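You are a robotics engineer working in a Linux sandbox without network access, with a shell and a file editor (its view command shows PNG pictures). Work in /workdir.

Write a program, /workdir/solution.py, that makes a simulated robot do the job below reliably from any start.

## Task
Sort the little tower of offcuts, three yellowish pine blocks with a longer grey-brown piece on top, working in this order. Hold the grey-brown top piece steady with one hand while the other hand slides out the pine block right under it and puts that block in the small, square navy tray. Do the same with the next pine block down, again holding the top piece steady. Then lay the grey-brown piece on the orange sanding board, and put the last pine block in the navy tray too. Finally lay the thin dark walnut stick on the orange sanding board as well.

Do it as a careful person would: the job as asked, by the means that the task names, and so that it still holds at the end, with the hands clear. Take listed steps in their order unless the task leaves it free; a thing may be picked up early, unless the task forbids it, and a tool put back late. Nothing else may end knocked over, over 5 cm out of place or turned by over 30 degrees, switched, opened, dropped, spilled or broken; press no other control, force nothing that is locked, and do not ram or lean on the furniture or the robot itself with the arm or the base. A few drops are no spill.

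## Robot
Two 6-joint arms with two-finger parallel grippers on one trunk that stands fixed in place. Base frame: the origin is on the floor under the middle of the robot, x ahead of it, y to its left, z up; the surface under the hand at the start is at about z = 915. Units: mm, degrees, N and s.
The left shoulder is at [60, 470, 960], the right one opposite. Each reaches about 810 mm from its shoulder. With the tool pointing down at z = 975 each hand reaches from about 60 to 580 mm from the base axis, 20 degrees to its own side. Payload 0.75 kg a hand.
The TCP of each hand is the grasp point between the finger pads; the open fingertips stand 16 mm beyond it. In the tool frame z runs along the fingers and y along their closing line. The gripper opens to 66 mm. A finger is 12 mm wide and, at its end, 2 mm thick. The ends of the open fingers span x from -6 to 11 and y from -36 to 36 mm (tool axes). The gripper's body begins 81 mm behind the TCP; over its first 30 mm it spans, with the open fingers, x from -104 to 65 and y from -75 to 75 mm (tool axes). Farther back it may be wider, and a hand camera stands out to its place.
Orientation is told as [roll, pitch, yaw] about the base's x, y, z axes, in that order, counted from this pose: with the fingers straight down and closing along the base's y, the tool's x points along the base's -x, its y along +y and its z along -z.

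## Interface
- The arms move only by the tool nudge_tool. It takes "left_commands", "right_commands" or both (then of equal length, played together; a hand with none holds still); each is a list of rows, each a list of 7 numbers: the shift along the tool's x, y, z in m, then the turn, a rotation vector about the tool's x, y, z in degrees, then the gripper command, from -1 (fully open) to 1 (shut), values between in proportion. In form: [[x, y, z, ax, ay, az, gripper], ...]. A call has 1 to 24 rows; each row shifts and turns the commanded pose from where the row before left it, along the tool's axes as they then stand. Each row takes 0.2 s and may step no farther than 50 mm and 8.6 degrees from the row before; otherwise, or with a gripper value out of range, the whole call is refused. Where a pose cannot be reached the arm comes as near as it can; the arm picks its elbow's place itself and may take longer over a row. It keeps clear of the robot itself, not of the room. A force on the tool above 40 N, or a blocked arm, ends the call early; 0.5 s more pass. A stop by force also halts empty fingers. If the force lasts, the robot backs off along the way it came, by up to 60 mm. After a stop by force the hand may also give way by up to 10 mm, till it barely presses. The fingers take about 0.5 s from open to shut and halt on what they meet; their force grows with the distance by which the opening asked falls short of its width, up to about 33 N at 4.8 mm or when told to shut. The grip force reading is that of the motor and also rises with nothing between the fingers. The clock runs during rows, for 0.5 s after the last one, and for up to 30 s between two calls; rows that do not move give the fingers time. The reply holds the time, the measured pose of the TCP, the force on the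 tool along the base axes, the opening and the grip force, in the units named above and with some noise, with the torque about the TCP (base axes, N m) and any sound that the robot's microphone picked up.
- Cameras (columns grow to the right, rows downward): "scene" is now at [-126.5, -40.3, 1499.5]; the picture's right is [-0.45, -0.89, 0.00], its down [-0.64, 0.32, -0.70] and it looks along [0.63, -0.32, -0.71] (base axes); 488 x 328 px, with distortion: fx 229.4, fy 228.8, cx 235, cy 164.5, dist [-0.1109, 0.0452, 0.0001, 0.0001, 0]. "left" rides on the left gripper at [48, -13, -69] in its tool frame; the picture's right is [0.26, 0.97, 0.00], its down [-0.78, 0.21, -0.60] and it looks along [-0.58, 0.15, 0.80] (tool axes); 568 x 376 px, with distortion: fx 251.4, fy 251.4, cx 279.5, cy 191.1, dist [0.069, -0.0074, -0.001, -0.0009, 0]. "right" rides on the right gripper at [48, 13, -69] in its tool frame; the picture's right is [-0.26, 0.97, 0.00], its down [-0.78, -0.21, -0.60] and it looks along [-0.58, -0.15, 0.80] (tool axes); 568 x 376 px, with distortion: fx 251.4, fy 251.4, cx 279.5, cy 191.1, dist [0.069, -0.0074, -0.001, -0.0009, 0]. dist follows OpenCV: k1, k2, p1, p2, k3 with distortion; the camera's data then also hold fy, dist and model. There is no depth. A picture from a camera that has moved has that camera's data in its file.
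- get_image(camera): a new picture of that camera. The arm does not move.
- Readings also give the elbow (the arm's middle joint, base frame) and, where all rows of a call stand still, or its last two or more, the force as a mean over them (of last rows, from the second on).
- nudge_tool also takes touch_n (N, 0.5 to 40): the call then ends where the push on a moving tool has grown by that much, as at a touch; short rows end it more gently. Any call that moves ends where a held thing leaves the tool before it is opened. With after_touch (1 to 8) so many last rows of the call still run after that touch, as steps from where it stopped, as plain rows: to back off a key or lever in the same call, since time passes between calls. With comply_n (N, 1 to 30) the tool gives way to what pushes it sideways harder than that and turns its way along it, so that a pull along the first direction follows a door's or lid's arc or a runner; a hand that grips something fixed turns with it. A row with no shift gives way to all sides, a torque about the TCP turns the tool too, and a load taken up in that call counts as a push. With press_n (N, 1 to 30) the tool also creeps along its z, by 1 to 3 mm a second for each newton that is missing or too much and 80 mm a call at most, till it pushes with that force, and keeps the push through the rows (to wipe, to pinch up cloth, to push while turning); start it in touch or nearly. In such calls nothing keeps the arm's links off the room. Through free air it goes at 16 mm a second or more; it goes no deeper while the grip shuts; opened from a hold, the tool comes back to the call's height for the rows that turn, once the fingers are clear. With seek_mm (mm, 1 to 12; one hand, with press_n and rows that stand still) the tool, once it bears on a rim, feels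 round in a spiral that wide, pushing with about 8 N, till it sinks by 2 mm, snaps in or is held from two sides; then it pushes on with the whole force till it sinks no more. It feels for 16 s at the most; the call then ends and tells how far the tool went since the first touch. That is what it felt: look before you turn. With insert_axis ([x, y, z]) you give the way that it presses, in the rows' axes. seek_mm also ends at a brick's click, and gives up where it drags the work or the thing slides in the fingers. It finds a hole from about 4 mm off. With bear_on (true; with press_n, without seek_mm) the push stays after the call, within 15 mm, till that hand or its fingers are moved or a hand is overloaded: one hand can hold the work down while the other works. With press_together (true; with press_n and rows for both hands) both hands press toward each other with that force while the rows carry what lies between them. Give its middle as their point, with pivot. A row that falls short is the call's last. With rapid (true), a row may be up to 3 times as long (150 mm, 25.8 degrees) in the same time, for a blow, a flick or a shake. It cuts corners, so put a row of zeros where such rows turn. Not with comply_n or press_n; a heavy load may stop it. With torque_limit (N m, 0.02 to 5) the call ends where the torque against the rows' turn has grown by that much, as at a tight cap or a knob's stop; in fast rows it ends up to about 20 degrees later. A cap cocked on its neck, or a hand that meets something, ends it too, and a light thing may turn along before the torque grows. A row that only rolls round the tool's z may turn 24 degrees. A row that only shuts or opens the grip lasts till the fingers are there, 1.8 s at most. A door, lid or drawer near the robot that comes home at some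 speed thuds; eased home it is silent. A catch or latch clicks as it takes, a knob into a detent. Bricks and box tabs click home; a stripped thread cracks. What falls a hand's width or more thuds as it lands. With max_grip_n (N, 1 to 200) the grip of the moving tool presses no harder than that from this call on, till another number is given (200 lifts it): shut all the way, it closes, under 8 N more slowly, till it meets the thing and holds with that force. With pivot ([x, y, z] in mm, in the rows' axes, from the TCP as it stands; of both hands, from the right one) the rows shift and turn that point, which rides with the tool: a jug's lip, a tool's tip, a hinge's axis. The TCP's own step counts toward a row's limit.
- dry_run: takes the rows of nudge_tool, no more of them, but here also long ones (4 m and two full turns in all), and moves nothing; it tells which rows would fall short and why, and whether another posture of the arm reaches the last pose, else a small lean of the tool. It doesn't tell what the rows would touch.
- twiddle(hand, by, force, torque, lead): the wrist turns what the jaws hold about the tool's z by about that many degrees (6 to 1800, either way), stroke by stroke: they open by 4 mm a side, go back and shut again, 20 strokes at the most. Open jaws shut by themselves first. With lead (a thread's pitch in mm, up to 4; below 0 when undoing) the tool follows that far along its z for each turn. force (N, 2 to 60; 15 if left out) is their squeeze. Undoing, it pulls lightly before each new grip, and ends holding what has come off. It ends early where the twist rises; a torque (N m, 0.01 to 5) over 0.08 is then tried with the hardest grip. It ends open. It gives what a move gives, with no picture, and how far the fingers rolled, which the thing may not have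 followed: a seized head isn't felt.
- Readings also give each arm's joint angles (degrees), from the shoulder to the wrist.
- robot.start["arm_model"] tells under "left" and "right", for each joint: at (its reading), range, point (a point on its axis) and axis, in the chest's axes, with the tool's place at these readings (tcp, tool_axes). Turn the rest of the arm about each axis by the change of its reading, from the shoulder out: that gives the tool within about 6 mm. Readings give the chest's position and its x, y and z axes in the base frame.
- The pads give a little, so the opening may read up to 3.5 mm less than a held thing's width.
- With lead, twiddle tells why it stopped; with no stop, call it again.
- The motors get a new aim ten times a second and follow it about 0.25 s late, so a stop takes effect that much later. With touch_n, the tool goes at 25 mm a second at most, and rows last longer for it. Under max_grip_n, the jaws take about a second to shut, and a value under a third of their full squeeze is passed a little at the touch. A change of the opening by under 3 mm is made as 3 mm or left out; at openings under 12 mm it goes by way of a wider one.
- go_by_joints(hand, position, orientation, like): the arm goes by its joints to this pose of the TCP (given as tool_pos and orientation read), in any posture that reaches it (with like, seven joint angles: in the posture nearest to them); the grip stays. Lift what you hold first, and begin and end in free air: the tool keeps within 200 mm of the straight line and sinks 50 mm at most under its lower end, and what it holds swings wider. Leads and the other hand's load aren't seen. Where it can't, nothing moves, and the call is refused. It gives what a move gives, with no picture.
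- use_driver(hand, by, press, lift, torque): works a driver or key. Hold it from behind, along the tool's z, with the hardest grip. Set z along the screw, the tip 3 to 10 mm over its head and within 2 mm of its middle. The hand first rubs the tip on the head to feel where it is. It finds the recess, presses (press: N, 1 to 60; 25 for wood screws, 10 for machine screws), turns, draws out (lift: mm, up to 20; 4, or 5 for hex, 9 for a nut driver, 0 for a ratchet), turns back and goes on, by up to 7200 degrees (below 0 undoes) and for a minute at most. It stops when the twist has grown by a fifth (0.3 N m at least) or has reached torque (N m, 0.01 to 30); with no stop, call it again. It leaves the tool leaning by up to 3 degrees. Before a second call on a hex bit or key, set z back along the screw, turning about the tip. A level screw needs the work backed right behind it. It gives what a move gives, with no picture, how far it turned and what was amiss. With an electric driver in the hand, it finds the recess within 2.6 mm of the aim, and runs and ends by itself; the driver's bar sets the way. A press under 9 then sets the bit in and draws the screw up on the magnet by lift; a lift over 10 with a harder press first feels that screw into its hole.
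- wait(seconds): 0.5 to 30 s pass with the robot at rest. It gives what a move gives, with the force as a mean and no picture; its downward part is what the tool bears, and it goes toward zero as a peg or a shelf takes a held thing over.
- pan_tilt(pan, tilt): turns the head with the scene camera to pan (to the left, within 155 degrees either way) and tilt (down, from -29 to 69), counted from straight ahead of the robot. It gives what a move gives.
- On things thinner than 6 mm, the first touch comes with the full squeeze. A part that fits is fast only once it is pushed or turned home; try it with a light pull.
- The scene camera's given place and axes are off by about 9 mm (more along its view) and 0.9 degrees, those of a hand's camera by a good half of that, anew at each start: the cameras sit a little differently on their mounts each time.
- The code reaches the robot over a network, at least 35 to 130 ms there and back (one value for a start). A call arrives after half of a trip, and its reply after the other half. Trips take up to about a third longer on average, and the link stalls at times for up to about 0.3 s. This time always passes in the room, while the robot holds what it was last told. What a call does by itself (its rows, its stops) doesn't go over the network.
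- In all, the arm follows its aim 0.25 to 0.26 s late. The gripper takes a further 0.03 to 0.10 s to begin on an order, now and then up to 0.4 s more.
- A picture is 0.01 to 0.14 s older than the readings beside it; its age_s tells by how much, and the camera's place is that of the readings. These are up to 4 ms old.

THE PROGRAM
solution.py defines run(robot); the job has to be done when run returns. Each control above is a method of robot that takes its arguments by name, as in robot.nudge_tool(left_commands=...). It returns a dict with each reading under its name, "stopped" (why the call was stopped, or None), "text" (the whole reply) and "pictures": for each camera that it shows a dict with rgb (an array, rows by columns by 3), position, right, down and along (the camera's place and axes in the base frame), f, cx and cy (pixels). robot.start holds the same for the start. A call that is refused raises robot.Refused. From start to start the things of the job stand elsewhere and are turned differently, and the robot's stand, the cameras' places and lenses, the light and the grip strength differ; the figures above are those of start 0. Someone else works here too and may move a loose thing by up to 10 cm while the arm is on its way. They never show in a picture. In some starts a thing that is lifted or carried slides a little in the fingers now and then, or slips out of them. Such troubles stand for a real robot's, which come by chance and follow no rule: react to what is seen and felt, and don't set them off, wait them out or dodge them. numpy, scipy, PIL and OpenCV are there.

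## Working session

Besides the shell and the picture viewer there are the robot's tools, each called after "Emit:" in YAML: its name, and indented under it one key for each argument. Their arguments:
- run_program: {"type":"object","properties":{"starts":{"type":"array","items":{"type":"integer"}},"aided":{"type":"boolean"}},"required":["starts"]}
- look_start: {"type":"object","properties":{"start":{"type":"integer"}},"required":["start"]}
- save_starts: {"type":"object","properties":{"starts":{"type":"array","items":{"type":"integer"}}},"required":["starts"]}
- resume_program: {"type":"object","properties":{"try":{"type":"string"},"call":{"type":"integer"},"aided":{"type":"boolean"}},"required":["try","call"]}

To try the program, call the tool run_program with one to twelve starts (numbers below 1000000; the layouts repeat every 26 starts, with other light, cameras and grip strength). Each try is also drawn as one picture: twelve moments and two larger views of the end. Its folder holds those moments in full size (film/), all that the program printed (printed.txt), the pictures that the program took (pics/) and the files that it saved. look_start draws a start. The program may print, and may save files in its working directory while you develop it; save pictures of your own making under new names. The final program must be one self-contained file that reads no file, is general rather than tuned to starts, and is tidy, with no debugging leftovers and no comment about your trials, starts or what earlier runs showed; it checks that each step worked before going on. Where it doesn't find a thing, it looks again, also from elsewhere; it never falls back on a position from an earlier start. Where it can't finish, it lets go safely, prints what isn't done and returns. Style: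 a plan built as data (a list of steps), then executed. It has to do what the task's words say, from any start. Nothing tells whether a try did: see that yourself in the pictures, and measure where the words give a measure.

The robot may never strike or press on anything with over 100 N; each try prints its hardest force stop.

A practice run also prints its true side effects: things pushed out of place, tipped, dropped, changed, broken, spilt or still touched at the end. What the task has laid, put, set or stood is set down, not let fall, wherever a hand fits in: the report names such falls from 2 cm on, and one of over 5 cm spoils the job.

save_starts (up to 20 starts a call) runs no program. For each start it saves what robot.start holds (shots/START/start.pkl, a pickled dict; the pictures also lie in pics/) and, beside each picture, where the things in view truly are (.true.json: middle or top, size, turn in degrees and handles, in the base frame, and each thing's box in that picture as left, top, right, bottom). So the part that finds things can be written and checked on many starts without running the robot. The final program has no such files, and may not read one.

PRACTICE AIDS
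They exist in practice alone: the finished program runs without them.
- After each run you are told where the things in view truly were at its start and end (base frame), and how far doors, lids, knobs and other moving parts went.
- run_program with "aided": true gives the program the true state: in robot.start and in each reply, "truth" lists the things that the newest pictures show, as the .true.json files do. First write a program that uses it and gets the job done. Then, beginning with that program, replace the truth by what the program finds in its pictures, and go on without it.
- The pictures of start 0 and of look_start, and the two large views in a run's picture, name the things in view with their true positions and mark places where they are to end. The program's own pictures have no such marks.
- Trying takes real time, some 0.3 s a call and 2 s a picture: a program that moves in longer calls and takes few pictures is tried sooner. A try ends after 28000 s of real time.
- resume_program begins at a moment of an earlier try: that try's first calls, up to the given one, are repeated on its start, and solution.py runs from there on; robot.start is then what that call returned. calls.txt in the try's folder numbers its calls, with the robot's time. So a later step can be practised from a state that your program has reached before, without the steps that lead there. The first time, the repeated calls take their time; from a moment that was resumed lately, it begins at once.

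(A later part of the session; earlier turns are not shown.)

```bash
cd /workdir; cat dev/p8_job.py dev/p9_steps.py
```

```text
# -------------------------------------------------------------------- skills

PARKED = {"left": pose((230, 400, 1180), tool_axes(-20, 90)), "right": pose((200, -450, 1180), tool_axes(10, 90))}
HEAD_POSES = [(-8, 45), (-28, 42), (12, 42), (-8, 35)]
SIDESTEPS = np.array([(0, 0, 0), (15, 20, 20), (0, 30, -20), (30, 10, 0)])


class Skills(Planner):
    """Ways to look for things and to handle them. Each raises Trouble if it does not work out."""

    def __init__(self, robot):
        super().__init__(robot)
        self.setbacks, self.sought, self.dropped = 0, set(), set()

    def is_parked(self, hand):
        return gap(hand.here, PARKED[hand.side])[0] < 40

    def park(self, hand):
        if not hand.held and not self.is_parked(hand):
            hand.travel(PARKED[hand.side])

    def head_views(self):
        """Takes the free hands out of the way, and yields the head in one pose after another."""
        for hand in self.link.arms:
            self.park(hand)
        for pan, tilt in HEAD_POSES:
            self.head.turn_to(pan, tilt)
            yield self.head

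    def hand_views(self, place, breadth):
        """Yields the free hands at one lookout after another, over a place and `breadth` round it."""
        for hand in sorted(self.link.arms, key=lambda hand: np.linalg.norm(place - hand.shoulder)):
            over = pose([*place[:2], BENCH + 140], tool_axes(hand.bearing_to(place), 72))
            for back, leftward in ((0, 0), (0.2, 1), (0.2, -1), (1.2, 0), (-0.8, 0)):
                lookout = backed(over, 110 + back * breadth, 0, leftward * breadth)
                if not hand.held and self.worth(hand, lookout, FULL_OPENING, [], 0) > -10 \
                        and self.clearance(hand, lookout, FULL_OPENING) > 25:
                    self.park(self.other(hand))
                    hand.travel(lookout)
                    hand.fingers(FULL_OPENING)
                    yield hand

    def hover(self, hand, thing, choose, offset, loose=None, trust=0.15):
        """Goes to an offset from the pose that `choose` gives first, and looks; again if that changes things much.

        After each setback it looks from a little elsewhere. Returns the newest choice.
        """
        choice = choose()
        for swing in (25, 25, 60, 60):
            before, goal = thing.place, choice[0]
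            hand.travel(backed(goal, *offset + SIDESTEPS[self.setbacks % len(SIDESTEPS)]))
            self.look(hand, thing, loose, trust)
            choice = choose()
            if np.linalg.norm(thing.place - before) < 20 and gap(goal, choice[0])[1] < swing:
                return choice
        raise Trouble(f"the {thing.name} does not stay put")

    def recheck(self, hand, thing, loose=None):
        before = thing.pose
        self.look(hand, thing, loose)
        if max(gap(thing.pose, before)) > 12:
            raise Trouble(f"the {thing.name} has moved")

    def close_in(self, hand, thing, grip, offset, within, loose=None):
        """Brings the hand to a grip by way of an offset, and corrects until it is seen to be there."""
        hand.arrive(backed(thing.pose @ grip, *offset), 2)
        self.recheck(hand, thing, loose)
        for _ in range(4):
            hand.arrive(thing.pose @ grip, 0.7 * within)
            self.recheck(hand, thing, loose)
            distance, angle = gap(hand.here, thing.pose @ grip)
            if distance < within and angle < 2:
                return
        if distance > 2 * within + self.setbacks / 2:
            raise Trouble(f"the {hand.side} hand does not get to the {thing.name}")

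    def clasp(self, hand, thing):
        hand.fingers(0)
        if not -4.5 < hand.width - thing.size[1] < 2.5:
            raise Trouble(f"the {hand.side} hand has closed to {hand.width} mm, not on the {thing.name}")
        hand.fallback = thing.pose
        hand.take(thing, thing.pose)
        self.dropped.discard(thing)

    def carry(self, hand, T, step=4.0):
        """Moves the held thing straight to the pose T."""
        hand.move(T @ inverse(hand.in_hand), step, free=False)

    def release(self, hand, host, floor):
        """Opens the fingers a little from a thing that now lies flat on a floor of the given height."""
        thing, hand.held = hand.held, None
        thing.put_at(flat_pose(*thing.place[:2], floor + thing.size[2] / 2, yaw_of(thing.pose)), host)
        thing.fallen = not host and floor > BENCH
        self.loosen(thing, 0, thing.spread(3, 3))
        if host is self.tray:
            self.loosen(host, 1, host.spread(2, 1))
        hand.fingers(thing.size[1] + RELEASE_GAP)

    def withdraw(self, hand):
        """Draws empty fingers away from whatever they are at."""
        if not hand.held and hand.lowest(hand.here) < hand.SAFE_HEIGHT - 15:
            hand.fingers(hand.width + RELEASE_GAP)
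            back = 0 if self.tray.covers(hand.here[:3, 3]) else 35
            hand.move(backed(hand.here, back, 25), 6, free=False)

    def pick(self, hand, thing, host):
        """Takes hold of a thing in a way that suits the host where it is to go."""
        def choose():
            grip, opening = self.choose_grip(hand, thing, host)
            return thing.pose @ grip, grip, opening

        if thing.host in (self.tray, self.board):
            self.cast_adrift(thing, thing.pose)
        hand.fingers(FULL_OPENING)
        _, grip, opening = self.hover(hand, thing, choose, (45, 65, 0))
        hand.fingers(opening)
        self.close_in(hand, thing, grip, (15, 25), 1.6)
        self.clasp(hand, thing)

    def lay(self, hand, host):
        """Sets the held thing down on a host, and sees that it lies there."""
        thing, rise = hand.held, max(t.top for t in self.pile(host)) - BENCH

        def choose():
            _, goal, drop = self.choose_spot(hand, thing, inverse(hand.in_hand), host)
            if goal is None:
                self.set_down(hand)
                raise Trouble(f"the {thing.name} has to be gripped anew to go on the {host.name}")
            return goal, drop

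        goal, drop = self.hover(hand, host, choose, (90, rise + 40, 80 if hand is self.left else -45))
        spot = inverse(host.pose) @ goal @ hand.in_hand
        hand.arrive(backed(goal, 0, rise + 15), 2, 3)
        self.recheck(hand, host)
        goal = host.pose @ spot @ inverse(hand.in_hand)
        hand.arrive(backed(goal, 0, rise + 15), 1.5, 4)
        hand.arrive(backed(goal, 0, drop + 10), 2, 3)
        hand.touch_down(goal, 5 - 1.2 * drop)
        if gap(hand.here, goal)[0] > 30:
            raise Trouble(f"something keeps the {thing.name} from going down on the {host.name}")
        self.release(hand, host, (host.pose @ spot)[2, 3] - thing.size[2] / 2)
        hand.move(backed(hand.here, 0, rise + 15), 8)
        hand.fingers(FULL_OPENING)
        for offset in ((40, 30, 0), (20, 10, 40), (0, 0, -80)):
            hand.arrive(backed(hand.here, *offset), 4)
            fit = self.glimpse(hand, host, {thing: (5, 5, 2, 3, 3, 5)})
            if fit and fit.quality[thing] > 0.4 and self.rests_on(thing, host):
                return
        self.cast_adrift(thing, thing.pose)
        raise Trouble(f"the {thing.name} is not seen on the {host.name}")

    def set_down(self, hand):
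        """Puts the held thing back, on whatever now lies under the place that it was taken from."""
        thing, place = hand.held, hand.fallback[:3, 3]
        floor = self.floor_under(thing, place)
        goal = flat_pose(*place[:2], floor + thing.size[2] / 2, yaw_of(hand.fallback)) @ inverse(hand.in_hand)
        if gap(hand.here, goal)[0] > 60:
            hand.travel(backed(goal, 25, 35))
        hand.arrive(backed(goal, 0, 8), 2)
        hand.touch_down(goal, 5)
        self.release(hand, None, floor)
        self.withdraw(hand)

    def rests_on(self, thing, host):
        if host is self.tray:
            middle = apply(inverse(host.pose), thing.place)
            inside = host.shape.within(middle)
            return inside > -3 and middle[2] < TrayShape.RIM + min(inside - 5, 5)
        corners = apply(inverse(host.pose) @ thing.pose, thing.shape.points)
        return np.all(np.abs(corners[:, :2]) < host.size[:2] / 2) and tilt_of(thing.pose) < 9

    def cast_adrift(self, thing, T):
        """Notes that a thing is only thought to lie somewhere near the pose T, on who knows what."""
        thing.put_at(T)
        thing.fallen = True
        self.loosen(thing, 0, thing.spread(9, 8))

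    def fell_from(self, thing, place):
        level = self.floor_under(thing, place) + thing.size[2] / 2
        self.cast_adrift(thing, flat_pose(*place[:2], level, yaw_of(thing.pose)))

    def note_fall(self, hand):
        thing, hand.held = hand.held, None
        self.fell_from(thing, thing.place)
        self.dropped.add(thing)

    def find(self, thing):
        """Searches round the place where a thing was thought to be. What has fallen is looked for closely first.

        A single piece that gets lost a second time may not be lying flat, so it counts as fallen.
        What has dropped on the board does not count as laid there; what has dropped into the tray is left in it.
        """
        if thing in self.sought and thing not in (self.tray, self.board) and self.pile(thing) == [thing]:
            self.cast_adrift(thing, thing.pose)
        self.sought.add(thing)
        near = thing.place
        views = [self.head_views(), self.hand_views(near, 110)]
        if self.survey([thing], itertools.chain(*views[::-1] if thing.fallen else views), near, 220):
            print(f"The {thing.name} has not turned up elsewhere.")
            if thing.fallen and np.linalg.norm((near - self.tray.place)[:2]) < 100:
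                print("It is taken to have fallen into the tray.")
                self.fell_from(thing, self.tray.place + [0, 0, 100])
        for host in (self.tray,) if thing in self.dropped else (self.tray, self.board):
            if thing.fallen and self.rests_on(thing, host):
                thing.put_at(thing.pose, host)

    def push_tray(self, way, distance):
        """Slides the tray along one of its axes, with shut fingertips against the inside of its wall."""
        hand, tray = self.left, self.tray

        def choose():
            options = []
            for dip, out in itertools.product(range(45, 81, 5), range(56, 20, -2)):
                axes = tool_axes(hand.bearing_to(tray.place), dip)
                start = pose(tray.place + way * out + [0, 0, TrayShape.RIM - 13] - axes @ TIP_LOW, axes)
                strain = max(0, hand.stretch(start) - 580, hand.stretch(shifted(start, way * distance)) - 580)
                options.append((0.1 * (56 - out) + 0.03 * (80 - dip) + 0.2 * strain, start))
            return [best_of(options, lambda T: min(3 * self.clearance(hand, T, 0) - 4, AMPLE))[1]]

        hand.fingers(FULL_OPENING)
        start, = self.hover(hand, tray, choose, (110, 50, 0))
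        before = tray.place
        hand.fingers(0)
        hand.arrive(backed(start, 0, 30), 2)
        hand.arrive(start, 1.5)
        hand.move(shifted(start, way * (distance + 4)), 2.5, free=False)
        hand.relax()
        tray.put_at(shifted(tray.pose, way * ((hand.here - start)[:3, 3] @ way - 4)))
        self.loosen(tray, 1, tray.spread(4, 5))
        hand.move(shifted(hand.here, [0, 0, 45] - 8 * way), 6)
        hand.move(backed(hand.here, 110, 10))
        hand.fingers(FULL_OPENING)
        self.look(hand, tray)
        return tray.place - before

# --------------------------------------------------------------------- steps

PLAIN_BACKDROPS = [(420, 200), (470, 120), (370, 280)]
NIP_OPENING, NIP_DIPS, NIP_PULL = 46, (25, 28, 31), 32
TIPS_OVER = 40
HELD_SPREAD, SLID_SPREAD = (2.5, 2.5, 2, 1, 1.5, 2), (4, 2.5, 0, 0, 0, 4)


class Job(Skills):
    """The steps of the plan, each after the check that tells whether it is done.

    The right hand holds the grey-brown piece and serves the board; the left slides the blocks out
    and serves the tray. The tower's x points from the left hand's end to the right hand's.
    """

    def __init__(self, robot):
        super().__init__(robot)
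        self.ready, self.sliding, self.tray_shift = False, None, np.zeros(3)

    def is_ready(self):
        return self.ready

    def get_ready(self):
        for hand, sign in ((self.left, 1), (self.right, -1)):
            hand.calibrate([pose((x, y * sign, 1070), tool_axes(-20 * sign, 90)) for x, y in PLAIN_BACKDROPS])
            self.park(hand)
        views = itertools.chain(self.head_views(), self.hand_views(WORK_MIDDLE, 170))
        for thing in self.survey([self.bottom, self.tray, self.board, self.stick], views):
            raise Trouble(f"the {thing.name} is nowhere to be seen")
        for thing, back, trust in ((self.bottom, 110, 0.15), (self.tray, 90, 0)):
            def over():
                return [pose([*thing.place[:2], BENCH + 120], tool_axes(self.left.bearing_to(thing.place), 55))]

            self.hover(self.left, thing, over, (back, 0, 0), trust=trust)
        self.ready = True

    def drawn(self, block):
        """How far a block has been drawn from its place in the tower."""
        return -apply(inverse(self.bottom.pose), block.place)[0]

    def in_tower(self, block):
        return block.host is self.bottom or block is self.sliding

    def room_by_tray(self, shift):
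        """How near the left hand would come to the shifted tray, as it draws at the lower of the two blocks."""
        grip = grip_pose(self.middle, 0, NIP_DIPS[0], -self.middle.size[0] / 2, 3)
        points = apply(self.seats[self.middle] @ grip, np.vstack(hand_skin("left", NIP_OPENING + 4)))
        points = np.vstack([points - [back, 0, 0] for back in (-5, 15, 35)])
        points = apply(inverse(shifted(self.tray.pose, shift)) @ self.bottom.pose, points)
        return self.tray.shape.clearance(points).min()

    def tray_axis(self, way):
        """The direction along the tray's walls that is nearest to `way`."""
        return max([*self.tray.pose[:3, :2].T, *-self.tray.pose[:3, :2].T], key=lambda axis: axis @ way)

    def has_room(self, block):
        return not self.in_tower(block) or block.holder or self.room_by_tray(0) > 2.5

    def make_room(self, block):
        way = self.tray_axis(self.bottom.pose[:3, 1])
        distance = next((d for d in range(5, 100, 2) if self.room_by_tray(way * d) > 7), 100)
        self.tray_shift += self.push_tray(way, distance)

    def tray_is_back(self):
        return np.linalg.norm(self.tray_shift) < 36

    def bring_tray_back(self):
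        self.park(self.right)
        way = self.tray_axis(-self.tray_shift)
        self.tray_shift += self.push_tray(way, -self.tray_shift @ way - 27)

    def hold_pose(self):
        """Where the grey-brown piece is held: just clear of its seat, and a little higher at its free end."""
        T = self.bottom.pose @ self.seats[self.grey] @ pose((7, 0, 5), turn("y", 2.5))
        return T if self.right.in_hand[2, 0] < 0 else T @ flat_pose(0, 0, 0, 180)

    def hold_error(self):
        ends = np.outer([-0.5, 0.5], self.grey.size * [1, 0, 0])
        return np.linalg.norm(apply(self.grey.pose, ends) - apply(self.hold_pose(), ends), axis=1).max()

    def is_steadied(self, block):
        return block.host is self.tray or (self.grey.holder and (not self.in_tower(block) or self.hold_error() < 6))

    def steady(self, block):
        hand = self.right
        if not hand.held:
            self.park(self.left)
            self.pick(hand, self.grey, self.board)
            self.carry(hand, shifted(self.grey.pose, (0, 0, 4)), 2)
        if self.hold_error() > 30:
            hand.travel(backed(self.hold_pose() @ inverse(hand.in_hand), 0, 20))
        for _ in range(3):
            hand.arrive(self.hold_pose() @ inverse(hand.in_hand))
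            self.glimpse(hand, self.bottom)
            if self.hold_error() < 2.2:
                break
        hand.fallback = self.hold_pose()

    def pulled(self, block, distance, lift=0.0):
        return self.bottom.pose @ shifted(self.seats[block], (-distance, 0, lift))

    def grip_end(self, block, choose, offset, within):
        """Takes a block in the tower by its end, with the grip that `choose` gives."""
        hand, loose = self.left, {self.grey: HELD_SPREAD}
        if self.setbacks or self.drawn(block) > 3:
            loose[block] = SLID_SPREAD
        if gap(hand.here, block.pose @ choose())[0] < 50:
            self.look(hand, block, loose)
            hand.move(backed(block.pose @ choose(), 30, 25))
        else:
            hand.fingers(NIP_OPENING)
            self.hover(hand, block, lambda: [block.pose @ choose()], (55, 65, 0), loose)
        if self.hold_error() > 3.5:
            self.steady(block)
        self.close_in(hand, block, choose(), offset, within, loose)
        self.clasp(hand, block)
        self.sliding = block
        self.carry(hand, shifted(block.pose, (0, 0, 2.5)), 2)

    def let_go_in_tower(self):
        block, self.sliding = self.sliding, None
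        self.release(self.left, self.bottom, self.pulled(block, 0)[2, 3] - block.size[2] / 2)

    def stands_out(self, block):
        return not self.in_tower(block) or self.drawn(block) > NIP_PULL - 10

    def nip(self, block):
        """Draws a block by its very end, till it stands out far enough for a firm grip."""
        hand = self.left
        self.grip_end(block, lambda: self.end_grip(block, NIP_DIPS, 0, -10)[0], (18, 18), 1.2)
        self.carry(hand, self.pulled(block, NIP_PULL, 2.5))
        self.carry(hand, self.pulled(block, NIP_PULL), 2)
        self.let_go_in_tower()
        hand.fingers(NIP_OPENING + 4)
        hand.move(backed(hand.here, 18, 14), 6)
        self.look(hand, block, {self.grey: HELD_SPREAD, block: SLID_SPREAD})

    def is_out(self, block):
        return not self.in_tower(block)

    def slide_out(self, block):
        """Slides a block right out, and sets it on the bench, where it can be gripped as the tray needs it."""
        hand, clear = self.left, 56 + block.size[0] / 2
        if not hand.held:
            self.grip_end(block, lambda: self.end_grip(block, (50,), 0.12, 1)[0], (14, 14), 1.5)
        hand.fallback = self.pulled(block, clear)
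        self.carry(hand, self.pulled(block, clear, 2.5), 6)
        self.glimpse(hand, self.bottom, {self.grey: HELD_SPREAD})
        self.sliding = None
        self.set_down(hand)

    def lies_on(self, thing, host):
        return thing.host is host

    def put(self, thing, host):
        hand = self.left if host is self.tray else self.right
        self.park(self.other(hand))
        if hand.held is not thing:
            self.pick(hand, thing, host)
            hand.move(backed(hand.here, 5, 15), 5, free=False)
            hand.move(backed(hand.here, 25, 35), 10)
        self.lay(hand, host)

    def hands_are_clear(self):
        return all(self.is_parked(hand) and not hand.held for hand in self.link.arms)

    def clear_hands(self):
        for hand in self.link.arms:
            if hand.held:
                self.set_down(hand)
            self.park(hand)

    def take_stock(self):
        """After a setback: notes what has slipped or has to be found anew, and draws the empty hands back."""
        self.link.do("wait", seconds=1)
        if self.sliding and self.drawn(self.sliding) < TIPS_OVER:
            self.let_go_in_tower()
        for hand in self.link.arms:
            if hand.emptied:
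                self.note_fall(hand)
        if not self.left.held:
            self.sliding = None
        self.lost += [t for t in self.things if t.fallen and not t.host and t not in self.lost]
        for hand in self.link.arms:
            self.withdraw(hand)


# ---------------------------------------------------------------------- plan

Step = collections.namedtuple("Step", "purpose is_done skill arguments", defaults=[()])
MOST_SETBACKS = 14


def plan(job):
    steps = [Step("find the things", job.is_ready, job.get_ready)]
    for block in (job.top, job.middle):
        steps += [
            Step(f"make room to reach the {block.name}", job.has_room, job.make_room, (block,)),
            Step(f"hold the grey-brown piece over the {block.name}", job.is_steadied, job.steady, (block,)),
            Step(f"ease the {block.name} forward", job.stands_out, job.nip, (block,)),
            Step(f"slide the {block.name} out", job.is_out, job.slide_out, (block,)),
            Step(f"put the {block.name} in the tray", job.lies_on, job.put, (block, job.tray)),
        ]
    return steps + [
        Step("lay the grey-brown piece on the board", job.lies_on, job.put, (job.grey, job.board)),
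        Step("have the tray near its own place", job.tray_is_back, job.bring_tray_back),
        Step("put the bottom pine block in the tray", job.lies_on, job.put, (job.bottom, job.tray)),
        Step("lay the walnut stick on the board", job.lies_on, job.put, (job.stick, job.board)),
        Step("take the hands away", job.hands_are_clear, job.clear_hands),
    ]


def execute(job, steps):
    """Does those steps that are not done yet, in their order, and checks each."""
    while job.lost:
        job.find(job.lost[-1])
        job.lost.pop()
    for step in steps:
        if not step.is_done(*step.arguments):
            step.skill(*step.arguments)
            if not step.is_done(*step.arguments):
                raise Trouble(f"it did not work to {step.purpose}")


def give_up(job, steps):
    """Tells what is left, sets down what is held, and takes the hands away."""
    left = [step.purpose for step in steps[:-1] if not job.ready or not step.is_done(*step.arguments)]
    print("Not done:", "; ".join(left or [steps[-1].purpose]))
    for _ in range(3):
        try:
            job.take_stock()
            return job.clear_hands()
        except Trouble as trouble:
            print(f"While letting go: {trouble}.")


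def run(robot):
    job = Job(robot)
    steps = plan(job)
    while job.setbacks <= MOST_SETBACKS:
        try:
            if job.setbacks:
                job.take_stock()
            execute(job, steps)
            return print("The job is done.")
        except (Trouble, np.linalg.LinAlgError) as trouble:
            print(f"Setback: {trouble}.")
            job.setbacks += 1
    give_up(job, steps)
```

```bash
cd /workdir; cat dev/p2_arm.py; grep -n -E '^\[(9[5-9]|1[0-2][0-9]) ' runs/025_start1063/log.txt | cut -c1-220
```

```text
# ---------------------------------------------------------------------- arms

UPPER_ARM, FOREARM, HAND = np.hypot(300, 60), 300.0, 200.0
ELBOW_SET = np.degrees(np.arctan2(60, 300))
JOINT_LOW = np.array([-170, -100, 2, -170, 8, -168.0])
JOINT_HIGH = np.array([170, 67, 172, 170, 123, 168.0])
JOINT_SCATTER = np.array([0.06, 0.12, 0.13, 0.18, 0.08, 0.15])
STRETCHED, FULL_STRETCH = 540, 590
FULL_OPENING = 66.0
TOOL_DOWN = np.diag([-1, 1, -1.0])


class Link:
    """The robot, and the newest readings that it gave."""

    def __init__(self, robot):
        self.robot, self.readings, self.arms = robot, robot.start, []

    def do(self, control, **arguments):
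        """Runs a control that moves the robot; returns why it stopped early, or None."""
        try:
            self.readings = getattr(self.robot, control)(**arguments)
        except self.robot.Refused as refusal:
            return str(refusal)
        return self.readings["stopped"] or next((key for key in self.readings if "out of reach" in key), None)

    def check_grips(self):
        for arm in self.arms:
            if arm.emptied:
                raise Trouble(f"the {arm.held.name} has slipped from the {arm.side} hand")

    def picture(self, camera):
        return self.robot.get_image(camera=camera)["pictures"][camera]


class Arm:
    """One arm, steered so that its read pose arrives where it is wanted.

    Each joint sticks until its aim is a dead band away, so every aim is given
    that much lead in the direction in which the joint has to go.
    """

    def __init__(self, link, side):
        self.link, self.side = link, side
        self.shoulder = np.array([60.0, 470.0 if side == "left" else -470.0, 960.0])
        self.aim, self.grip, self.held = None, -1.0, None
        self.learned = np.zeros((2, 6))
        self.way = np.zeros(6)
        link.arms.append(self)

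    @property
    def read(self):
        angles = self.link.readings[self.side + "_orientation"]
        return pose(self.link.readings[self.side + "_tool_pos"], turn("zyx", *angles[::-1]) @ TOOL_DOWN)

    @property
    def width(self):
        return self.link.readings[self.side + "_width"]

    @property
    def emptied(self):
        return self.held is not None and not -5 < self.width - self.held.size[1] < 4

    def forward(self, q):
        elbow = self.shoulder + turn("zy", q[0], q[1] + ELBOW_SET)[:, 2] * UPPER_ARM
        fore = turn("zy", q[0], q[1] + q[2])
        axes = fore @ turn("zyz", *q[3:])
        return pose(elbow + fore[:, 2] * FOREARM + axes[:, 2] * HAND, axes)

    def stretch(self, T):
        """How far the wrist is from the shoulder at this pose."""
        return np.linalg.norm(T[:3, 3] - T[:3, 2] * HAND - self.shoulder)

    def joints(self, T, reach=UPPER_ARM + FOREARM):
        """The joint angles for a pose; where that is out of reach, the wrist stays behind."""
        wrist = T[:3, 3] - T[:3, 2] * HAND - self.shoulder
        out = np.hypot(wrist[0], wrist[1])
        bend = np.arccos(np.clip((min(self.stretch(T), reach) ** 2 - UPPER_ARM ** 2 - FOREARM ** 2)
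                                 / (2 * UPPER_ARM * FOREARM), -1, 1))
        lean = np.arctan2(out, wrist[2]) - np.arctan2(FOREARM * np.sin(bend), UPPER_ARM + FOREARM * np.cos(bend))
        swing, lean, bend = np.degrees([np.arctan2(wrist[1], wrist[0]), lean, bend])
        M = turn("zy", swing, lean + bend).T @ T[:3, :3]
        wrist_joints = np.degrees([np.arctan2(M[1, 2], M[0, 2]), np.arccos(np.clip(M[2, 2], -1, 1)),
                                   np.arctan2(M[2, 1], -M[2, 0])])
        return np.array([swing, lean - ELBOW_SET, bend + ELBOW_SET, *wrist_joints])

    def leaned(self, T):
        """The pose itself or, if that is too far, its place with the tool laid a little flatter."""
        return T @ pose(axes=turn("y", -np.clip((self.stretch(T) - FULL_STRETCH) / 2.8, 0, 10)))

    def nearest(self, T):
        return np.clip(self.joints(self.leaned(T), FULL_STRETCH), JOINT_LOW, JOINT_HIGH)

    def spare(self, T):
        """How far the nearest joint is from its limit at this pose."""
        q = self.joints(T, FULL_STRETCH)
        return min((q - JOINT_LOW).min(), (JOINT_HIGH - q).min())

    def leads(self, q):
        """How far the aim must lead each joint to move it backward and forward."""
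        T = self.forward(q)
        out = np.linalg.norm((T[:3, 3] - T[:3, 2] * HAND / 2 - self.shoulder)[:2])
        weight = np.array([-T[1, 2], T[0, 2], 0]) @ turn("zyz", q[0], q[1] + q[2], q[3])
        middle = np.array([0, 0.17 - out / 322, -0.35, -0.45 * weight[2], -0.35 * weight[1], 0])
        half = np.array([0.15, 0.24 + out / 570, 0.48, 0.25, 0.28, 0.25])
        return self.learned + [middle - half, middle + half]

    def anchor(self):
        """Sets a known aim, where the arm stands; rows only tell how the aim is to change."""
        q = self.joints(self.read)
        aim = self.forward(q + self.leads(q).mean(axis=0))
        angles = Rotation.from_matrix(aim[:3, :3] @ TOOL_DOWN).as_euler("xyz", degrees=True)
        why = self.link.do("go_by_joints", hand=self.side, position=aim[:3, 3].tolist(), orientation=angles.tolist(),
                           like=list(self.link.readings[self.side + "_joint angles"]))
        self.aim = self.read if why else aim

    def send(self, aims, rests):
        """Plays the aims as rows; returns why the arm stopped early, or None."""
        if self.aim is None:
            self.anchor()
        rows = []
        for aim in aims:
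            distance, angle = gap(self.aim, aim)
            parts = int(max(distance / 48, angle / 8.3)) + 1
            for step in [between(self.aim, aim, (k + 1) / parts) for k in range(parts)]:
                change = inverse(self.aim) @ step
                rows.append([*(change[:3, 3] / 1000), *rotvec(change[:3, :3]), self.grip])
                self.aim = step
        rows += [[0, 0, 0, 0, 0, 0, self.grip]] * rests
        for first in range(0, len(rows), 24):
            batch = [[float(value) for value in row] for row in rows[first:first + 24]]
            why = self.link.do("nudge_tool", **{self.side + "_commands": batch})
            if why:
                self.aim = None
                return why

    def follow(self, path, caution=0.0, rests=1, free=True, tries=3):
        """Runs along a list of joint positions and, in free air, learns from where it ends.

        A stretched arm can mistake its own friction for a force; then it goes on at half the pace.
        """
        start = self.joints(self.read)
        way, aims = np.zeros(6), []
        for before, q in zip([start] + path, path):
            way = np.clip(way + (q - before) / 0.04, -1, 1)
            back, forth = self.leads(q)
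            share = way * np.where(way * self.way > 0.9, 1, 1 - caution)
            aims.append(self.forward(q + (forth + back) / 2 + share * (forth - back) / 2))
        why = self.send(aims, rests)
        self.link.check_grips()
        end = self.joints(self.read)
        if why:
            if "force" not in why or self.stretch(self.read) < STRETCHED - 30 or tries == 1:
                raise Trouble(f"the {self.side} arm was stopped ({why})")
            rest = path[np.linalg.norm(path - end, axis=1).argmin():]
            halves = [q for before, after in zip([end] + rest, rest) for q in ((before + after) / 2, after)]
            return self.follow(halves, caution, rests, free, tries - 1)
        surprise = self.joints(self.aim) - end - self.leads(end)
        for j in np.flatnonzero((np.abs(way) > 0.9) & free):
            side = int(way[j] > 0)
            if abs(end[j] - start[j]) > 0.12:
                change = np.clip(surprise[side, j], -0.6, 0.6)
                self.learned[side, j] += 0.55 * change
                self.learned[1 - side, j] += 0.15 * change
            elif surprise[side, j] * way[j] > 0:
                self.learned[side, j] += min(abs(surprise[side, j]), 0.3) * way[j]
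        self.learned = np.clip(self.learned, -0.9, 0.9)
        self.way = way

    def line(self, goal, step=15.0, free=True):
        """Moves the tool straight to `goal`, about `step` mm a row."""
        distance, angle = gap(self.read, goal)
        count = int(max(distance, 4 * angle) / step) + 2
        self.follow([self.nearest(between(self.read, goal, t)) for t in eased(count)], free=free)

    def trim(self, goal, slack):
        """One small correction, by those joints that are likeliest to improve things."""
        now = self.joints(self.read)
        here = self.forward(now)

        def miss(T):
            return np.r_[(T[:3, 3] - here[:3, 3]) / [1, 1, slack], 0.6 * rotvec(T[:3, :3] @ here[:3, :3].T)]

        J = np.column_stack([miss(self.forward(now + 0.1 * e)) * 10 for e in np.eye(6)])
        scatter = (np.linalg.norm(J, axis=0) * JOINT_SCATTER) ** 2
        options = []
        for used in map(np.array, itertools.product([False, True], repeat=6)):
            if used.any():
                change = np.zeros(6)
                change[used] = np.linalg.lstsq(J[:, used], miss(goal), rcond=None)[0]
                options.append((np.sum((J @ change - miss(goal)) ** 2) + scatter[used].sum(), change))
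        change = min(options, key=lambda option: option[0])[1]
        self.follow([now + change / 2, now + change], caution=0.25)

    def settle(self, goal, within, slack):
        """Moves straight to `goal`, corrects until the tool is there, and rests. Height has `slack` times the play."""
        goal = self.forward(self.nearest(goal))
        for _ in range(6):
            distance, angle = np.linalg.norm((self.read - goal)[:3, 3] / [1, 1, slack]), gap(self.read, goal)[1]
            if distance < within and angle < 1.2 * within:
                break
            if distance > 5 or angle > 2.5:
                self.line(goal, 8)
            else:
                self.trim(goal, slack)
        self.relax()

    def relax(self):
        """Takes the lead off the joints, so that the arm neither pushes nor creeps on."""
        self.follow([self.joints(self.read)])

    def fingers(self, opening):
        self.grip = float(np.clip(1 - 2 * opening / FULL_OPENING, -1, 1))
        if self.send([], rests=3):
            self.send([], rests=3)


def eased(count):
    return (1 - np.cos(np.pi * np.arange(1, count + 1) / count)) / 2
50:[98 219s]    held top pine block ['0.89'] moved [0.2 0.1 0.5] [ 0.2  0.1 -0.1] w 29.1
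51:[98 219s]  look l navy tray  n2 q0.89 s0.83 nav0.89/78 corr 0.7 0.3 | err 
52:[98 219s]   spot worth -3.9 [594.6  21.6 944.6] h-39.5 d49.9 r-0.2 drop 15
53:[101 227s]    held top pine block ['0.87'] moved [-0.2 -0.   0.1] [ 0.1  0.1 -0. ] w 29.1
54:[101 227s]  look l navy tray  n2 q0.97 s1.30 nav0.97/116 corr 1.0 0.1 | err 
55:[106 235s] STOP nudge_tool stopped in row 7 (left hand): the force on the tool passed its limit at 40 N (the readings are from after the stop); the commanded pose is now the measured one | 
56:[109 238s]   touch_down   above goal [ 0.8 -1.1 18.3] beyond -13.0
57:[111 242s] STOP nudge_tool stopped in row 7 (left hand): the force on the tool passed its limit at 40 N (the readings are from after the stop); the commanded pose is now the measured one | 
58:[113 244s] STOP nudge_tool stopped in row 6 (left hand): the force on the tool passed its limit at 40 N (the readings are from after the stop); the commanded pose is now the measured one | 
59:[115 248s] STOP nudge_tool stopped in row 9 (left hand): the force on the tool passed its limit at 40 N (the readings are from after the stop); the commanded pose is now the measured one | 
60:[115 248s] TROUBLE in lay left navy tray : the left arm was stopped (stopped in row 9 (left hand): the force on the tool passed its limit at 40 N (the readings are from after the stop); the commanded pose is now the m
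61:[115 248s] == take_stock
62:[119 253s] == nip middle pine block
63:[120 255s] STOP nudge_tool stopped in row 3 (left hand): the force on the tool passed its limit at 40 N (the readings are from after the stop); the commanded pose is now the measured one | 
64:[125 263s]  look l middle pine block  n1 q0.93 s1.16 bot0.00/0 gre0.93/64 mid0.92/13 corr 1.7 0.2 | err 
```

```bash
cd /workdir; sed -n 95,130p runs/025_start1063/moves.txt | cut -c1-260
```

```text
119 253.4 left nudge_tool 7 [ 594.    21.7 1018.1] h-40.1 d45.0 r-0.3 aim-read [-2.2  3.5 39.9] w 48.1 F [21.6, -20.0, 2.8]
120 254.9 left nudge_tool 3 [ 594.    21.8 1018. ] h-40.1 d44.9 r-0.3 aim-read [-2.2  3.4 40. ] w 45.0 F [-14.7, 12.2, -6.3]
121 255.8 left go_by_joints 0 [ 594.2   21.6 1020.5] h-40.1 d44.7 r-0.3 aim-read None w 45.0 F [16.7, -15.1, 6.5]
122 257.0 left nudge_tool 3 [ 594.4   21.3 1019.8] h-40.1 d44.7 r-0.3 aim-read [-1.7  0.4 23.4] w 45.0 F [17.1, -14.0, 6.5]
123 261.9 left nudge_tool 19 [ 392.9   69.5 1031.7] h-90.4 d27.7 r-0.0 aim-read [-2.5  2.3 21.4] w 45.0 F [14.0, -10.1, -2.1]
124 262.9 left nudge_tool 2 [ 392.5   69.2 1032.9] h-90.6 d27.7 r0.2 aim-read [-0.4 -1.1 14.4] w 45.0 F [-7.7, 4.8, -5.3]
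126 267.6 left nudge_tool 14 [369.4  18.5 963.9] h-90.4 d28.1 r-0.0 aim-read [ 0.8 -1.6  2.6] w 45.0 F [0.6, 0.4, 5.2]
127 268.9 left nudge_tool 3 [369.2  18.5 964.6] h-90.5 d27.8 r-0.3 aim-read [ 3.7 -0.9 16.2] w 45.0 F [-5.1, 2.7, -1.9]
128 270.2 left nudge_tool 3 [369.9  18.6 964.5] h-90.3 d27.9 r-0.1 aim-read [ 3.7 -1.9 16. ] w 45.0 F [-3.4, 3.3, -2.0]
129 271.2 left nudge_tool 2 [370.7  18.2 965.4] h-90.3 d27.7 r0.1 aim-read [ 1.  -1.8 15.9] w 45.0 F [-0.7, -0.6, -0.9]
131 273.6 left nudge_tool 6 [373.1  -0.2 947.7] h-89.8 d27.5 r0.3 aim-read [ 2.  -4.   7.8] w 45.0 F [-8.3, 10.4, 3.7]
132 274.9 left nudge_tool 3 [370.    0.5 946. ] h-90.6 d28.0 r-0.4 aim-read [ 0.9 -1.9 16.7] w 45.0 F [-3.6, 3.0, -3.6]
133 276.1 left nudge_tool 3 [371.1   0.6 946.1] h-90.2 d28.2 r-0.2 aim-read [ 2.8 -1.8 16.1] w 45.0 F [-5.5, 5.7, -2.2]
134 277.1 left nudge_tool 2 [371.5   0.3 946.2] h-90.2 d28.2 r-0.3 aim-read [ 1.2 -1.9 16.8] w 45.0 F [-0.7, 3.7, -2.5]
136 279.2 left nudge_tool 3 [371.3   1.4 946.6] h-90.6 d28.0 r-0.5 aim-read [ 1.5 -1.6 16.1] w 45.0 F [-1.0, -0.3, -2.3]
137 280.4 left nudge_tool 3 [371.    1.8 946.1] h-90.6 d28.3 r-0.7 aim-read [ 1.3 -2.2 16.2] w 45.0 F [-4.8, 3.0, -2.5]
138 281.7 left nudge_tool 3 [371.3   1.8 946.2] h-90.6 d28.3 r-0.6 aim-read [ 0.6 -3.5 16.1] w 45.0 F [-3.4, 4.1, -1.4]
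139 282.9 left nudge_tool 3 [371.2   1.4 946.2] h-90.5 d28.4 r-0.5 aim-read [ 0.4 -3.8 16.1] w 45.0 F [0.5, 1.4, -2.8]
140 284.2 left nudge_tool 3 [370.8   1.4 946. ] h-90.5 d28.5 r-0.5 aim-read [ 0.3 -2.8 17.1] w 45.0 F [2.6, -2.2, -1.9]
141 285.4 left nudge_tool 3 [370.6   1.4 946. ] h-90.6 d28.5 r-0.5 aim-read [ 1.2 -2.7 16.6] w 45.0 F [5.7, -4.4, -0.8]
142 286.5 left nudge_tool 2 [370.6   1.4 946.1] h-90.6 d28.5 r-0.5 aim-read [ 1.  -2.7 16.5] w 45.0 F [3.3, -3.4, -1.0]
144 288.7 left nudge_tool 3 [370.5   1.3 946.1] h-90.6 d28.6 r-0.3 aim-read [ 1.1 -2.7 16.5] w 29.1 F [2.2, 0.6, 0.8]
145 290.2 left nudge_tool 4 [369.8   0.7 949.5] h-90.9 d28.5 r-0.5 aim-read [ 1.7 -3.5 30.5] w 29.1 F [1.2, -1.9, -8.5]
146 293.0 left nudge_tool 11 [371.3  32.9 948.9] h-90.6 d28.7 r-0.1 aim-read [-0.3  0.1 22.6] w 29.1 F [13.1, -12.5, -6.2]
147 294.5 left nudge_tool 4 [372.   33.7 946.4] h-90.1 d28.8 r0.4 aim-read [-2.  -2.6  1.2] w 29.1 F [3.4, -1.7, 5.1]
148 295.9 left nudge_tool 3 [371.2  34.1 945.4] h-90.3 d29.0 r0.2 aim-read [-1.2 -3.   2.2] w 39.0 F [1.0, 2.0, 3.9]
149 297.3 left nudge_tool 3 [371.   34.1 945. ] h-90.2 d29.1 r0.2 aim-read [-1.  -3.   2.6] w 50.0 F [-1.2, 0.7, 4.1]
150 299.2 left nudge_tool 6 [370.9  52.6 959.9] h-90.3 d28.9 r-0.0 aim-read [-0.5 -0.2 20.2] w 50.0 F [12.3, -12.1, -6.0]
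153 302.8 left nudge_tool 8 [371.2  42.5 971.3] h-90.2 d50.0 r0.3 aim-read [ 1.2 -4.7  7.3] w 50.0 F [-12.8, 12.7, -2.2]
154 304.0 right nudge_tool 3 [370.4 -93.5 981.8] h89.6 d46.8 r0.1 aim-read [ 1.4  0.7 12.7] w 39.0 F [7.4, 5.4, 2.2]
155 305.2 right nudge_tool 3 [370.8 -93.7 980.9] h90.1 d46.8 r-0.4 aim-read [ 1.8  1.4 13.6] w 39.0 F [7.9, 6.0, 2.1]
156 306.5 right nudge_tool 3 [371.2 -96.2 979.4] h89.4 d48.5 r-0.1 aim-read [ 0.7  4.3 16.7] w 39.0 F [-4.6, -5.4, -6.6]
157 307.8 right nudge_tool 3 [370.9 -93.3 981.4] h89.5 d47.3 r-0.3 aim-read [ 0.9  2.3 14.2] w 39.0 F [9.8, 5.6, 1.2]
158 308.8 right nudge_tool 2 [370.6 -93.6 980.8] h89.5 d47.3 r-0.3 aim-read [ 0.4  1.8 13.5] w 39.0 F [9.2, 5.8, 2.2]
160 311.6 left nudge_tool 5 [372.7  24.1 961.2] h-89.9 d49.8 r0.3 aim-read [ 2.  -3.9  7.3] w 50.0 F [-10.7, 13.6, -1.0]
161 312.8 left nudge_tool 3 [372.6  25.6 959.9] h-89.9 d50.4 r0.3 aim-read [-0.2 -1.1 14.5] w 50.0 F [1.7, -1.8, -1.3]
```

```bash
cd /workdir; awk '$1>=97 && $1<=123' runs/025_start1063/moves.txt | cut -c1-200; echo; cat dev/p5_hand.py; echo; grep -n -E 'push|STOP|TROUB|==' runs/025_start1062/log.txt | cut -c1-200 | head -40
```

```text
97 219.4 left nudge_tool 2 [ 578.3  143.1 1039.3] h-39.1 d49.5 r0.1 aim-read [-1.6 -1.1 19.2] w 29.1 F [7.1, -3.3, 2.8]
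99 226.1 left nudge_tool 18 [ 595.5   21.5 1015.8] h-39.4 d43.8 r-0.6 aim-read [-0.4 -3.  10.5] w 29.1 F [8.8, -6.1, 6.0]
100 227.1 left nudge_tool 2 [ 594.4   20.1 1011.2] h-39.9 d43.9 r-0.7 aim-read [-0.   0.6 29.6] w 29.1 F [12.5, -12.2, 1.4]
102 229.1 left nudge_tool 3 [ 594.4   23.4 1011.3] h-39.2 d44.8 r-0.3 aim-read [ 0.2 -1.3 30.8] w 29.1 F [-10.9, 10.4, -8.4]
103 230.1 left nudge_tool 2 [ 594.6   23.1 1010.8] h-39.2 d44.7 r-0.2 aim-read [-1.2 -0.5 25.8] w 29.1 F [18.5, -17.4, 5.9]
104 232.4 left nudge_tool 8 [595.1  20.8 970.3] h-39.7 d49.4 r-0.5 aim-read [ 1.2 -0.6 11.1] w 29.1 F [-27.5, 23.0, -6.2]
105 233.4 left nudge_tool 2 [595.   20.6 967.9] h-39.6 d49.5 r-0.5 aim-read [ 0.  -0.9 27.7] w 29.1 F [20.9, -18.2, 4.3]
106 235.4 left nudge_tool 7 [593.7  22.7 955.2] h-39.6 d50.2 r-0.2 aim-read [ 1.2 -0.3 41.3] w 29.1 F [-12.3, 10.4, -3.3]
107 236.2 left go_by_joints 0 [593.3  22.8 957. ] h-39.6 d50.4 r-0.2 aim-read None w 29.1 F [-17.3, 16.4, -7.5]
108 237.5 left nudge_tool 3 [594.3  21.9 958.4] h-39.7 d49.9 r-0.3 aim-read [ 1.4 -1.9 10.7] w 29.1 F [-6.1, 5.3, 1.8]
109 238.5 left nudge_tool 2 [595.4  20.9 962.8] h-39.6 d49.4 r-0.3 aim-read [-0.8 -0.5 20.9] w 29.1 F [15.1, -12.8, 5.4]
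110 239.9 left nudge_tool 3 [595.1  20.9 962.6] h-39.6 d49.4 r-0.3 aim-read [-0.5 -0.5 21.1] w 39.0 F [0.4, 1.1, -0.6]
111 241.8 left nudge_tool 11 [591.6  21.3 998.4] h-39.3 d47.5 r-0.9 aim-read [-1.8  6.  70.9] w 39.0 F [-27.1, 22.6, -7.1]
112 242.7 left go_by_joints 0 [ 591.2   21.5 1002.2] h-39.3 d47.5 r-0.9 aim-read None w 39.0 F [-17.1, 15.9, -7.5]
113 244.3 left nudge_tool 15 [593.2  22.8 993.5] h-39.8 d47.8 r-0.1 aim-read [-3.4  4.5 75.7] w 39.0 F [-12.2, 10.5, -3.3]
114 245.2 left go_by_joints 0 [593.2  22.7 997.9] h-39.8 d47.6 r-0.2 aim-read None w 39.0 F [12.0, -10.1, 5.2]
115 247.5 left nudge_tool 24 [593.3  22.3 992.8] h-39.9 d47.6 r-0.3 aim-read [-3.5  5.  76.5] w 39.0 F [5.4, -6.1, 2.4]
117 250.0 left go_by_joints 0 [593.1  22.9 993.9] h-39.9 d47.8 r-0.1 aim-read None w 39.0 F [-0.7, 2.4, -1.7]
118 251.4 left nudge_tool 3 [593.6  22.3 994.4] h-39.9 d47.5 r-0.1 aim-read [-0.9 -0.7 23.3] w 48.1 F [8.4, -6.6, 2.3]
119 253.4 left nudge_tool 7 [ 594.    21.7 1018.1] h-40.1 d45.0 r-0.3 aim-read [-2.2  3.5 39.9] w 48.1 F [21.6, -20.0, 2.8]
120 254.9 left nudge_tool 3 [ 594.    21.8 1018. ] h-40.1 d44.9 r-0.3 aim-read [-2.2  3.4 40. ] w 45.0 F [-14.7, 12.2, -6.3]
121 255.8 left go_by_joints 0 [ 594.2   21.6 1020.5] h-40.1 d44.7 r-0.3 aim-read None w 45.0 F [16.7, -15.1, 6.5]
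122 257.0 left nudge_tool 3 [ 594.4   21.3 1019.8] h-40.1 d44.7 r-0.3 aim-read [-1.7  0.4 23.4] w 45.0 F [17.1, -14.0, 6.5]
123 261.9 left nudge_tool 19 [ 392.9   69.5 1031.7] h-90.4 d27.7 r-0.0 aim-read [-2.5  2.3 21.4] w 45.0 F [14.0, -10.1, -2.1]


# --------------------------------------------------------------------- hands


def find_mount(picture, side, opening):
    """Where a hand's camera really sits, from its own fingertips; and how well they were seen."""
    nominal = MOUNTS[side]
    view, points, normals = View(picture, nominal), [], []
    for finger in (-1, 1):
        for start, end, share in ((TIP_LOW, TIP_HIGH, 1), (TIP_HIGH, ROOT_HIGH, 0.45),
                                  (TIP_OUTER, ROOT_OUTER, 0.45)):
            line, normal = view.along(on_finger([[start, start + (end - start) * share]], finger, opening), 3)
            outward = view.pixels(line) - view.pixels(on_finger([4, 4, 0], finger, opening))
            points.append(line[1:-1])
            normals.append((normal * np.sign((outward * normal).sum(axis=1, keepdims=True)))[1:-1])
    points, normals = np.vstack(points), np.vstack(normals)

    spread, lens = np.array([5, 5, 5, 0.4, 0.4, 0.4]), nominal[:3, 3]

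    def project(units):
        return view.pixels(moved(points, units * spread, lens))

    shifts = np.mgrid[-15:15.1:1.25, -15:15.1:1.25, -12:12.1:4].reshape(3, -1).T
    guesses = np.c_[shifts, 0 * shifts] / spread
    pixels, light = project(guesses), view.shade[..., 0].copy()
    contrast = sample(light, pixels + 2.5 * normals) - sample(light, pixels - 2.5 * normals)
    best = guesses[np.tanh(contrast / 3).mean(axis=1).argmax()]
    units, _, sits = snap(view, project, normals, best, (5, 3, 2, 2))
    return pose(lens) @ inverse(as_pose(units * spread)) @ pose(-lens) @ nominal, sits.mean()


@functools.lru_cache(maxsize=None)
def hand_parts(side, opening):
    """The solids of the fingers, and those of the rest of a hand, in the tool's frame."""
    return finger_shapes(opening), HAND_BODY + [Shape(apply(MOUNTS[side], CAMERA_CASE.points))]


@functools.lru_cache(maxsize=None)
def hand_skin(side, opening):
    return [np.vstack([shape.skin(spacing) for shape in shapes])
            for shapes, spacing in zip(hand_parts(side, opening), (7, 12))]


class Viewer:
    """Something with a camera, whose read pose is off by `flaws` that its pictures gradually reveal.

    SPREAD is how large they are likely to be. The last six shift and turn it, and come and go as it moves.
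    """

    SPREAD = ()

    def __init__(self):
        self.flaws, self.last_posture, self.tints = np.zeros(len(self.SPREAD)), None, []

    @property
    def here(self):
        return self.pose_with(self.flaws)

    def sensitivity(self):
        """How each flaw shifts and turns it, along the base axes."""
        here = self.here
        others = [self.pose_with(self.flaws + 0.01 * e) for e in np.eye(len(self.flaws))]
        return np.array([np.r_[(T - here)[:3, 3], rotvec(T[:3, :3] @ here[:3, :3].T)] for T in others]).T / 0.01

    def believe(self, T):
        change = inverse(self.here) @ T
        self.flaws[-6:] += np.r_[change[:3, 3], rotvec(change[:3, :3])]


class Head(Viewer):
    """The scene camera."""

    SPREAD = np.r_[8, 8, 12, [0.8] * 3, [1] * 3, [0.12] * 3]

    def __init__(self, link):
        super().__init__()
        self.link, self.side = link, "scene"
        self.read, self.posture, self.held = None, np.full(2, np.inf), None

    def pose_with(self, flaws):
        return self.read @ as_pose(flaws[:6] + flaws[6:])

    def turn_to(self, pan, tilt):
        if (self.posture != (pan, tilt)).any():
            self.link.do("pan_tilt", pan=pan, tilt=tilt)
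            self.posture = np.array([pan, tilt])

    def view(self):
        picture = self.link.picture("scene")
        self.read = camera_pose(picture)
        return View(picture, self.here, [solid for hand in self.link.arms for solid in hand.solids()])


class Hand(Arm, Viewer):
    """An arm with its camera, steered by true poses.

    Its lasting flaws are an offset for each joint, the sag of shoulder and elbow, and the seat of the tool.
    """

    SPREAD = np.r_[1.1, 0.7, 0.8, 2.2, 0.9, 2.8, [0.6] * 2, [1.5] * 3, [0.5] * 3, [1.3] * 3, [0.4] * 3]
    SAFE_HEIGHT = BENCH + 85

    def __init__(self, link, side):
        Arm.__init__(self, link, side)
        Viewer.__init__(self)
        self.mount, self.fallback = MOUNTS[side], None

    @property
    def posture(self):
        return self.joints(self.read)

    @property
    def in_hand(self):
        return self.held.rest

    def bends(self, q, flaws):
        upper, fore = np.sin(np.radians([q[1] + ELBOW_SET, q[1] + q[2]]))
        return flaws[:6] + np.r_[0, flaws[6:8] * [upper + 0.6 * fore - 0.9, fore - 0.9], 0, 0, 0]

    def pose_with(self, flaws):
        q = self.posture
        return self.forward(q + self.bends(q, flaws)) @ as_pose(flaws[8:14] + flaws[14:])

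    def reading(self, T):
        q = self.joints(T @ inverse(as_pose(self.flaws[8:14] + self.flaws[14:])))
        return self.forward(q - self.bends(q - self.flaws[:6], self.flaws))

    def take(self, thing, T):
        """Notes that it holds a thing at about the pose T; the fingers have centred it and set it square."""
        seen = inverse(self.here) @ T
        along = seen[:3, 0] * [1, 0, 1] / np.linalg.norm(seen[::2, 0])
        across = np.array([0, np.sign(seen[1, 1]), 0])
        thing.rest = pose(seen[:3, 3] * [1, 0, 1], np.column_stack([along, across, np.cross(along, across)]))
        self.held, thing.holder, thing.host, thing.fallen = thing, self, None, False

    def solids(self):
        here = self.here
        return [(shape, here) for shapes in hand_parts(self.side, round(self.width)) for shape in shapes]

    def view(self):
        blockers = [(shape, self.here) for shape in hand_parts(self.side, round(self.width))[0]]
        blockers += [(self.held.shape, self.held.pose)] if self.held else []
        return View(self.link.picture(self.side), self.here @ self.mount, blockers)

    def lowest(self, T):
        points = np.vstack(hand_skin(self.side, FULL_OPENING))
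        if self.held:
            points = np.vstack([points, apply(self.in_hand, self.held.shape.points)])
        return apply(T, points)[:, 2].min()

    def bearing_to(self, place):
        """The heading from the shoulder to a place."""
        return np.degrees(np.arctan2(*(place - self.shoulder)[1::-1]))

    def raised(self, T):
        return backed(T, 0, max(0, self.SAFE_HEIGHT - self.lowest(T)))

    def move(self, T, step=15.0, free=True):
        self.line(self.reading(T), step, free)

    def arrive(self, T, within=1.0, slack=1.0):
        self.settle(self.reading(T), within, slack)

    def travel(self, goal):
        """Goes to `goal` by the joints, above everything on the bench."""
        if gap(self.here, self.raised(self.here))[0] > 5:
            self.move(self.raised(self.here))
        over = self.raised(goal)
        start, end = self.joints(self.here), self.nearest(over)
        distance, angle = gap(self.here, over)
        count = int(max(distance / 22, angle / 5, np.abs(end - start).max() / 6)) + 2
        path = [self.raised(self.forward(start + t * (end - start))) for t in eased(count)]
        self.follow([self.nearest(self.reading(T)) for T in path])
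        self.arrive(goal, 4, 2)

    def touch_down(self, goal, beyond):
        """Lowers gently, aiming `beyond` past `goal`."""
        self.move(backed(goal, 0, -beyond), 2.5, free=False)
        self.relax()

    def calibrate(self, lookouts):
        """Finds the camera's true place, trying the lookouts until one shows the fingertips well."""
        self.mount, best = find_mount(self.link.picture(self.side), self.side, self.width)
        for lookout in lookouts:
            if best > 0.88:
                break
            self.travel(lookout)
            mount, quality = find_mount(self.link.picture(self.side), self.side, self.width)
            if quality > best:
                self.mount, best = mount, quality
        if best < 0.6:
            raise Trouble(f"the {self.side} camera does not show its fingertips clearly")

1:[0 0s] == get_ready
11:[16 30s] == make_room top pine block
14:[31 59s]   push_tray   asked [1.  0.2 0. ] x 49 got [48.2  5.   0. ] yaw -79 room 5.7
15:[31 59s] == steady top pine block
16:[33 66s] == pick right grey-brown piece sanding board
26:[50 89s] == nip top pine block
33:[71 122s] == slide_out top pine block
42:[91 148s] == set_down left
44:[98 159s] == put top pine block navy tray
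45:[98 159s] == pick left top pine block navy tray
53:[115 192s] == lay left navy tray
61:[133 222s] STOP nudge_tool stopped in row 3 (left hand): the force on the tool passed its limit at 40 N (the readings are from after the stop); the commanded pose is now the measured one | 
63:[138 228s] == nip middle pine block
70:[160 260s] == slide_out middle pine block
78:[172 276s] == set_down left
80:[179 287s] == put middle pine block navy tray
81:[179 287s] == pick left middle pine block navy tray
89:[196 316s] == lay left navy tray
98:[215 347s] == put grey-brown piece sanding board
99:[217 354s] == lay right sanding board
114:[246 399s] == bring_tray_back
117:[265 436s]   push_tray   asked [-1.  -0.2 -0. ] x 21 got [-11.6  -2.   -0. ] yaw -80 room -5.3
118:[265 436s] == take_stock
119:[266 437s] == bring_tray_back
122:[281 461s]   push_tray   asked [-1.  -0.2 -0. ] x 10 got [-2.1 -0.3 -0. ] yaw -80 room -7.0
123:[281 461s] == put bottom pine block navy tray
124:[281 461s] == pick left bottom pine block navy tray
132:[296 484s] == lay left navy tray
141:[315 514s] == put walnut stick sanding board
142:[317 520s] == pick right walnut stick sanding board
150:[332 543s] == lay right sanding board
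159:[352 573s] == clear_hands
```

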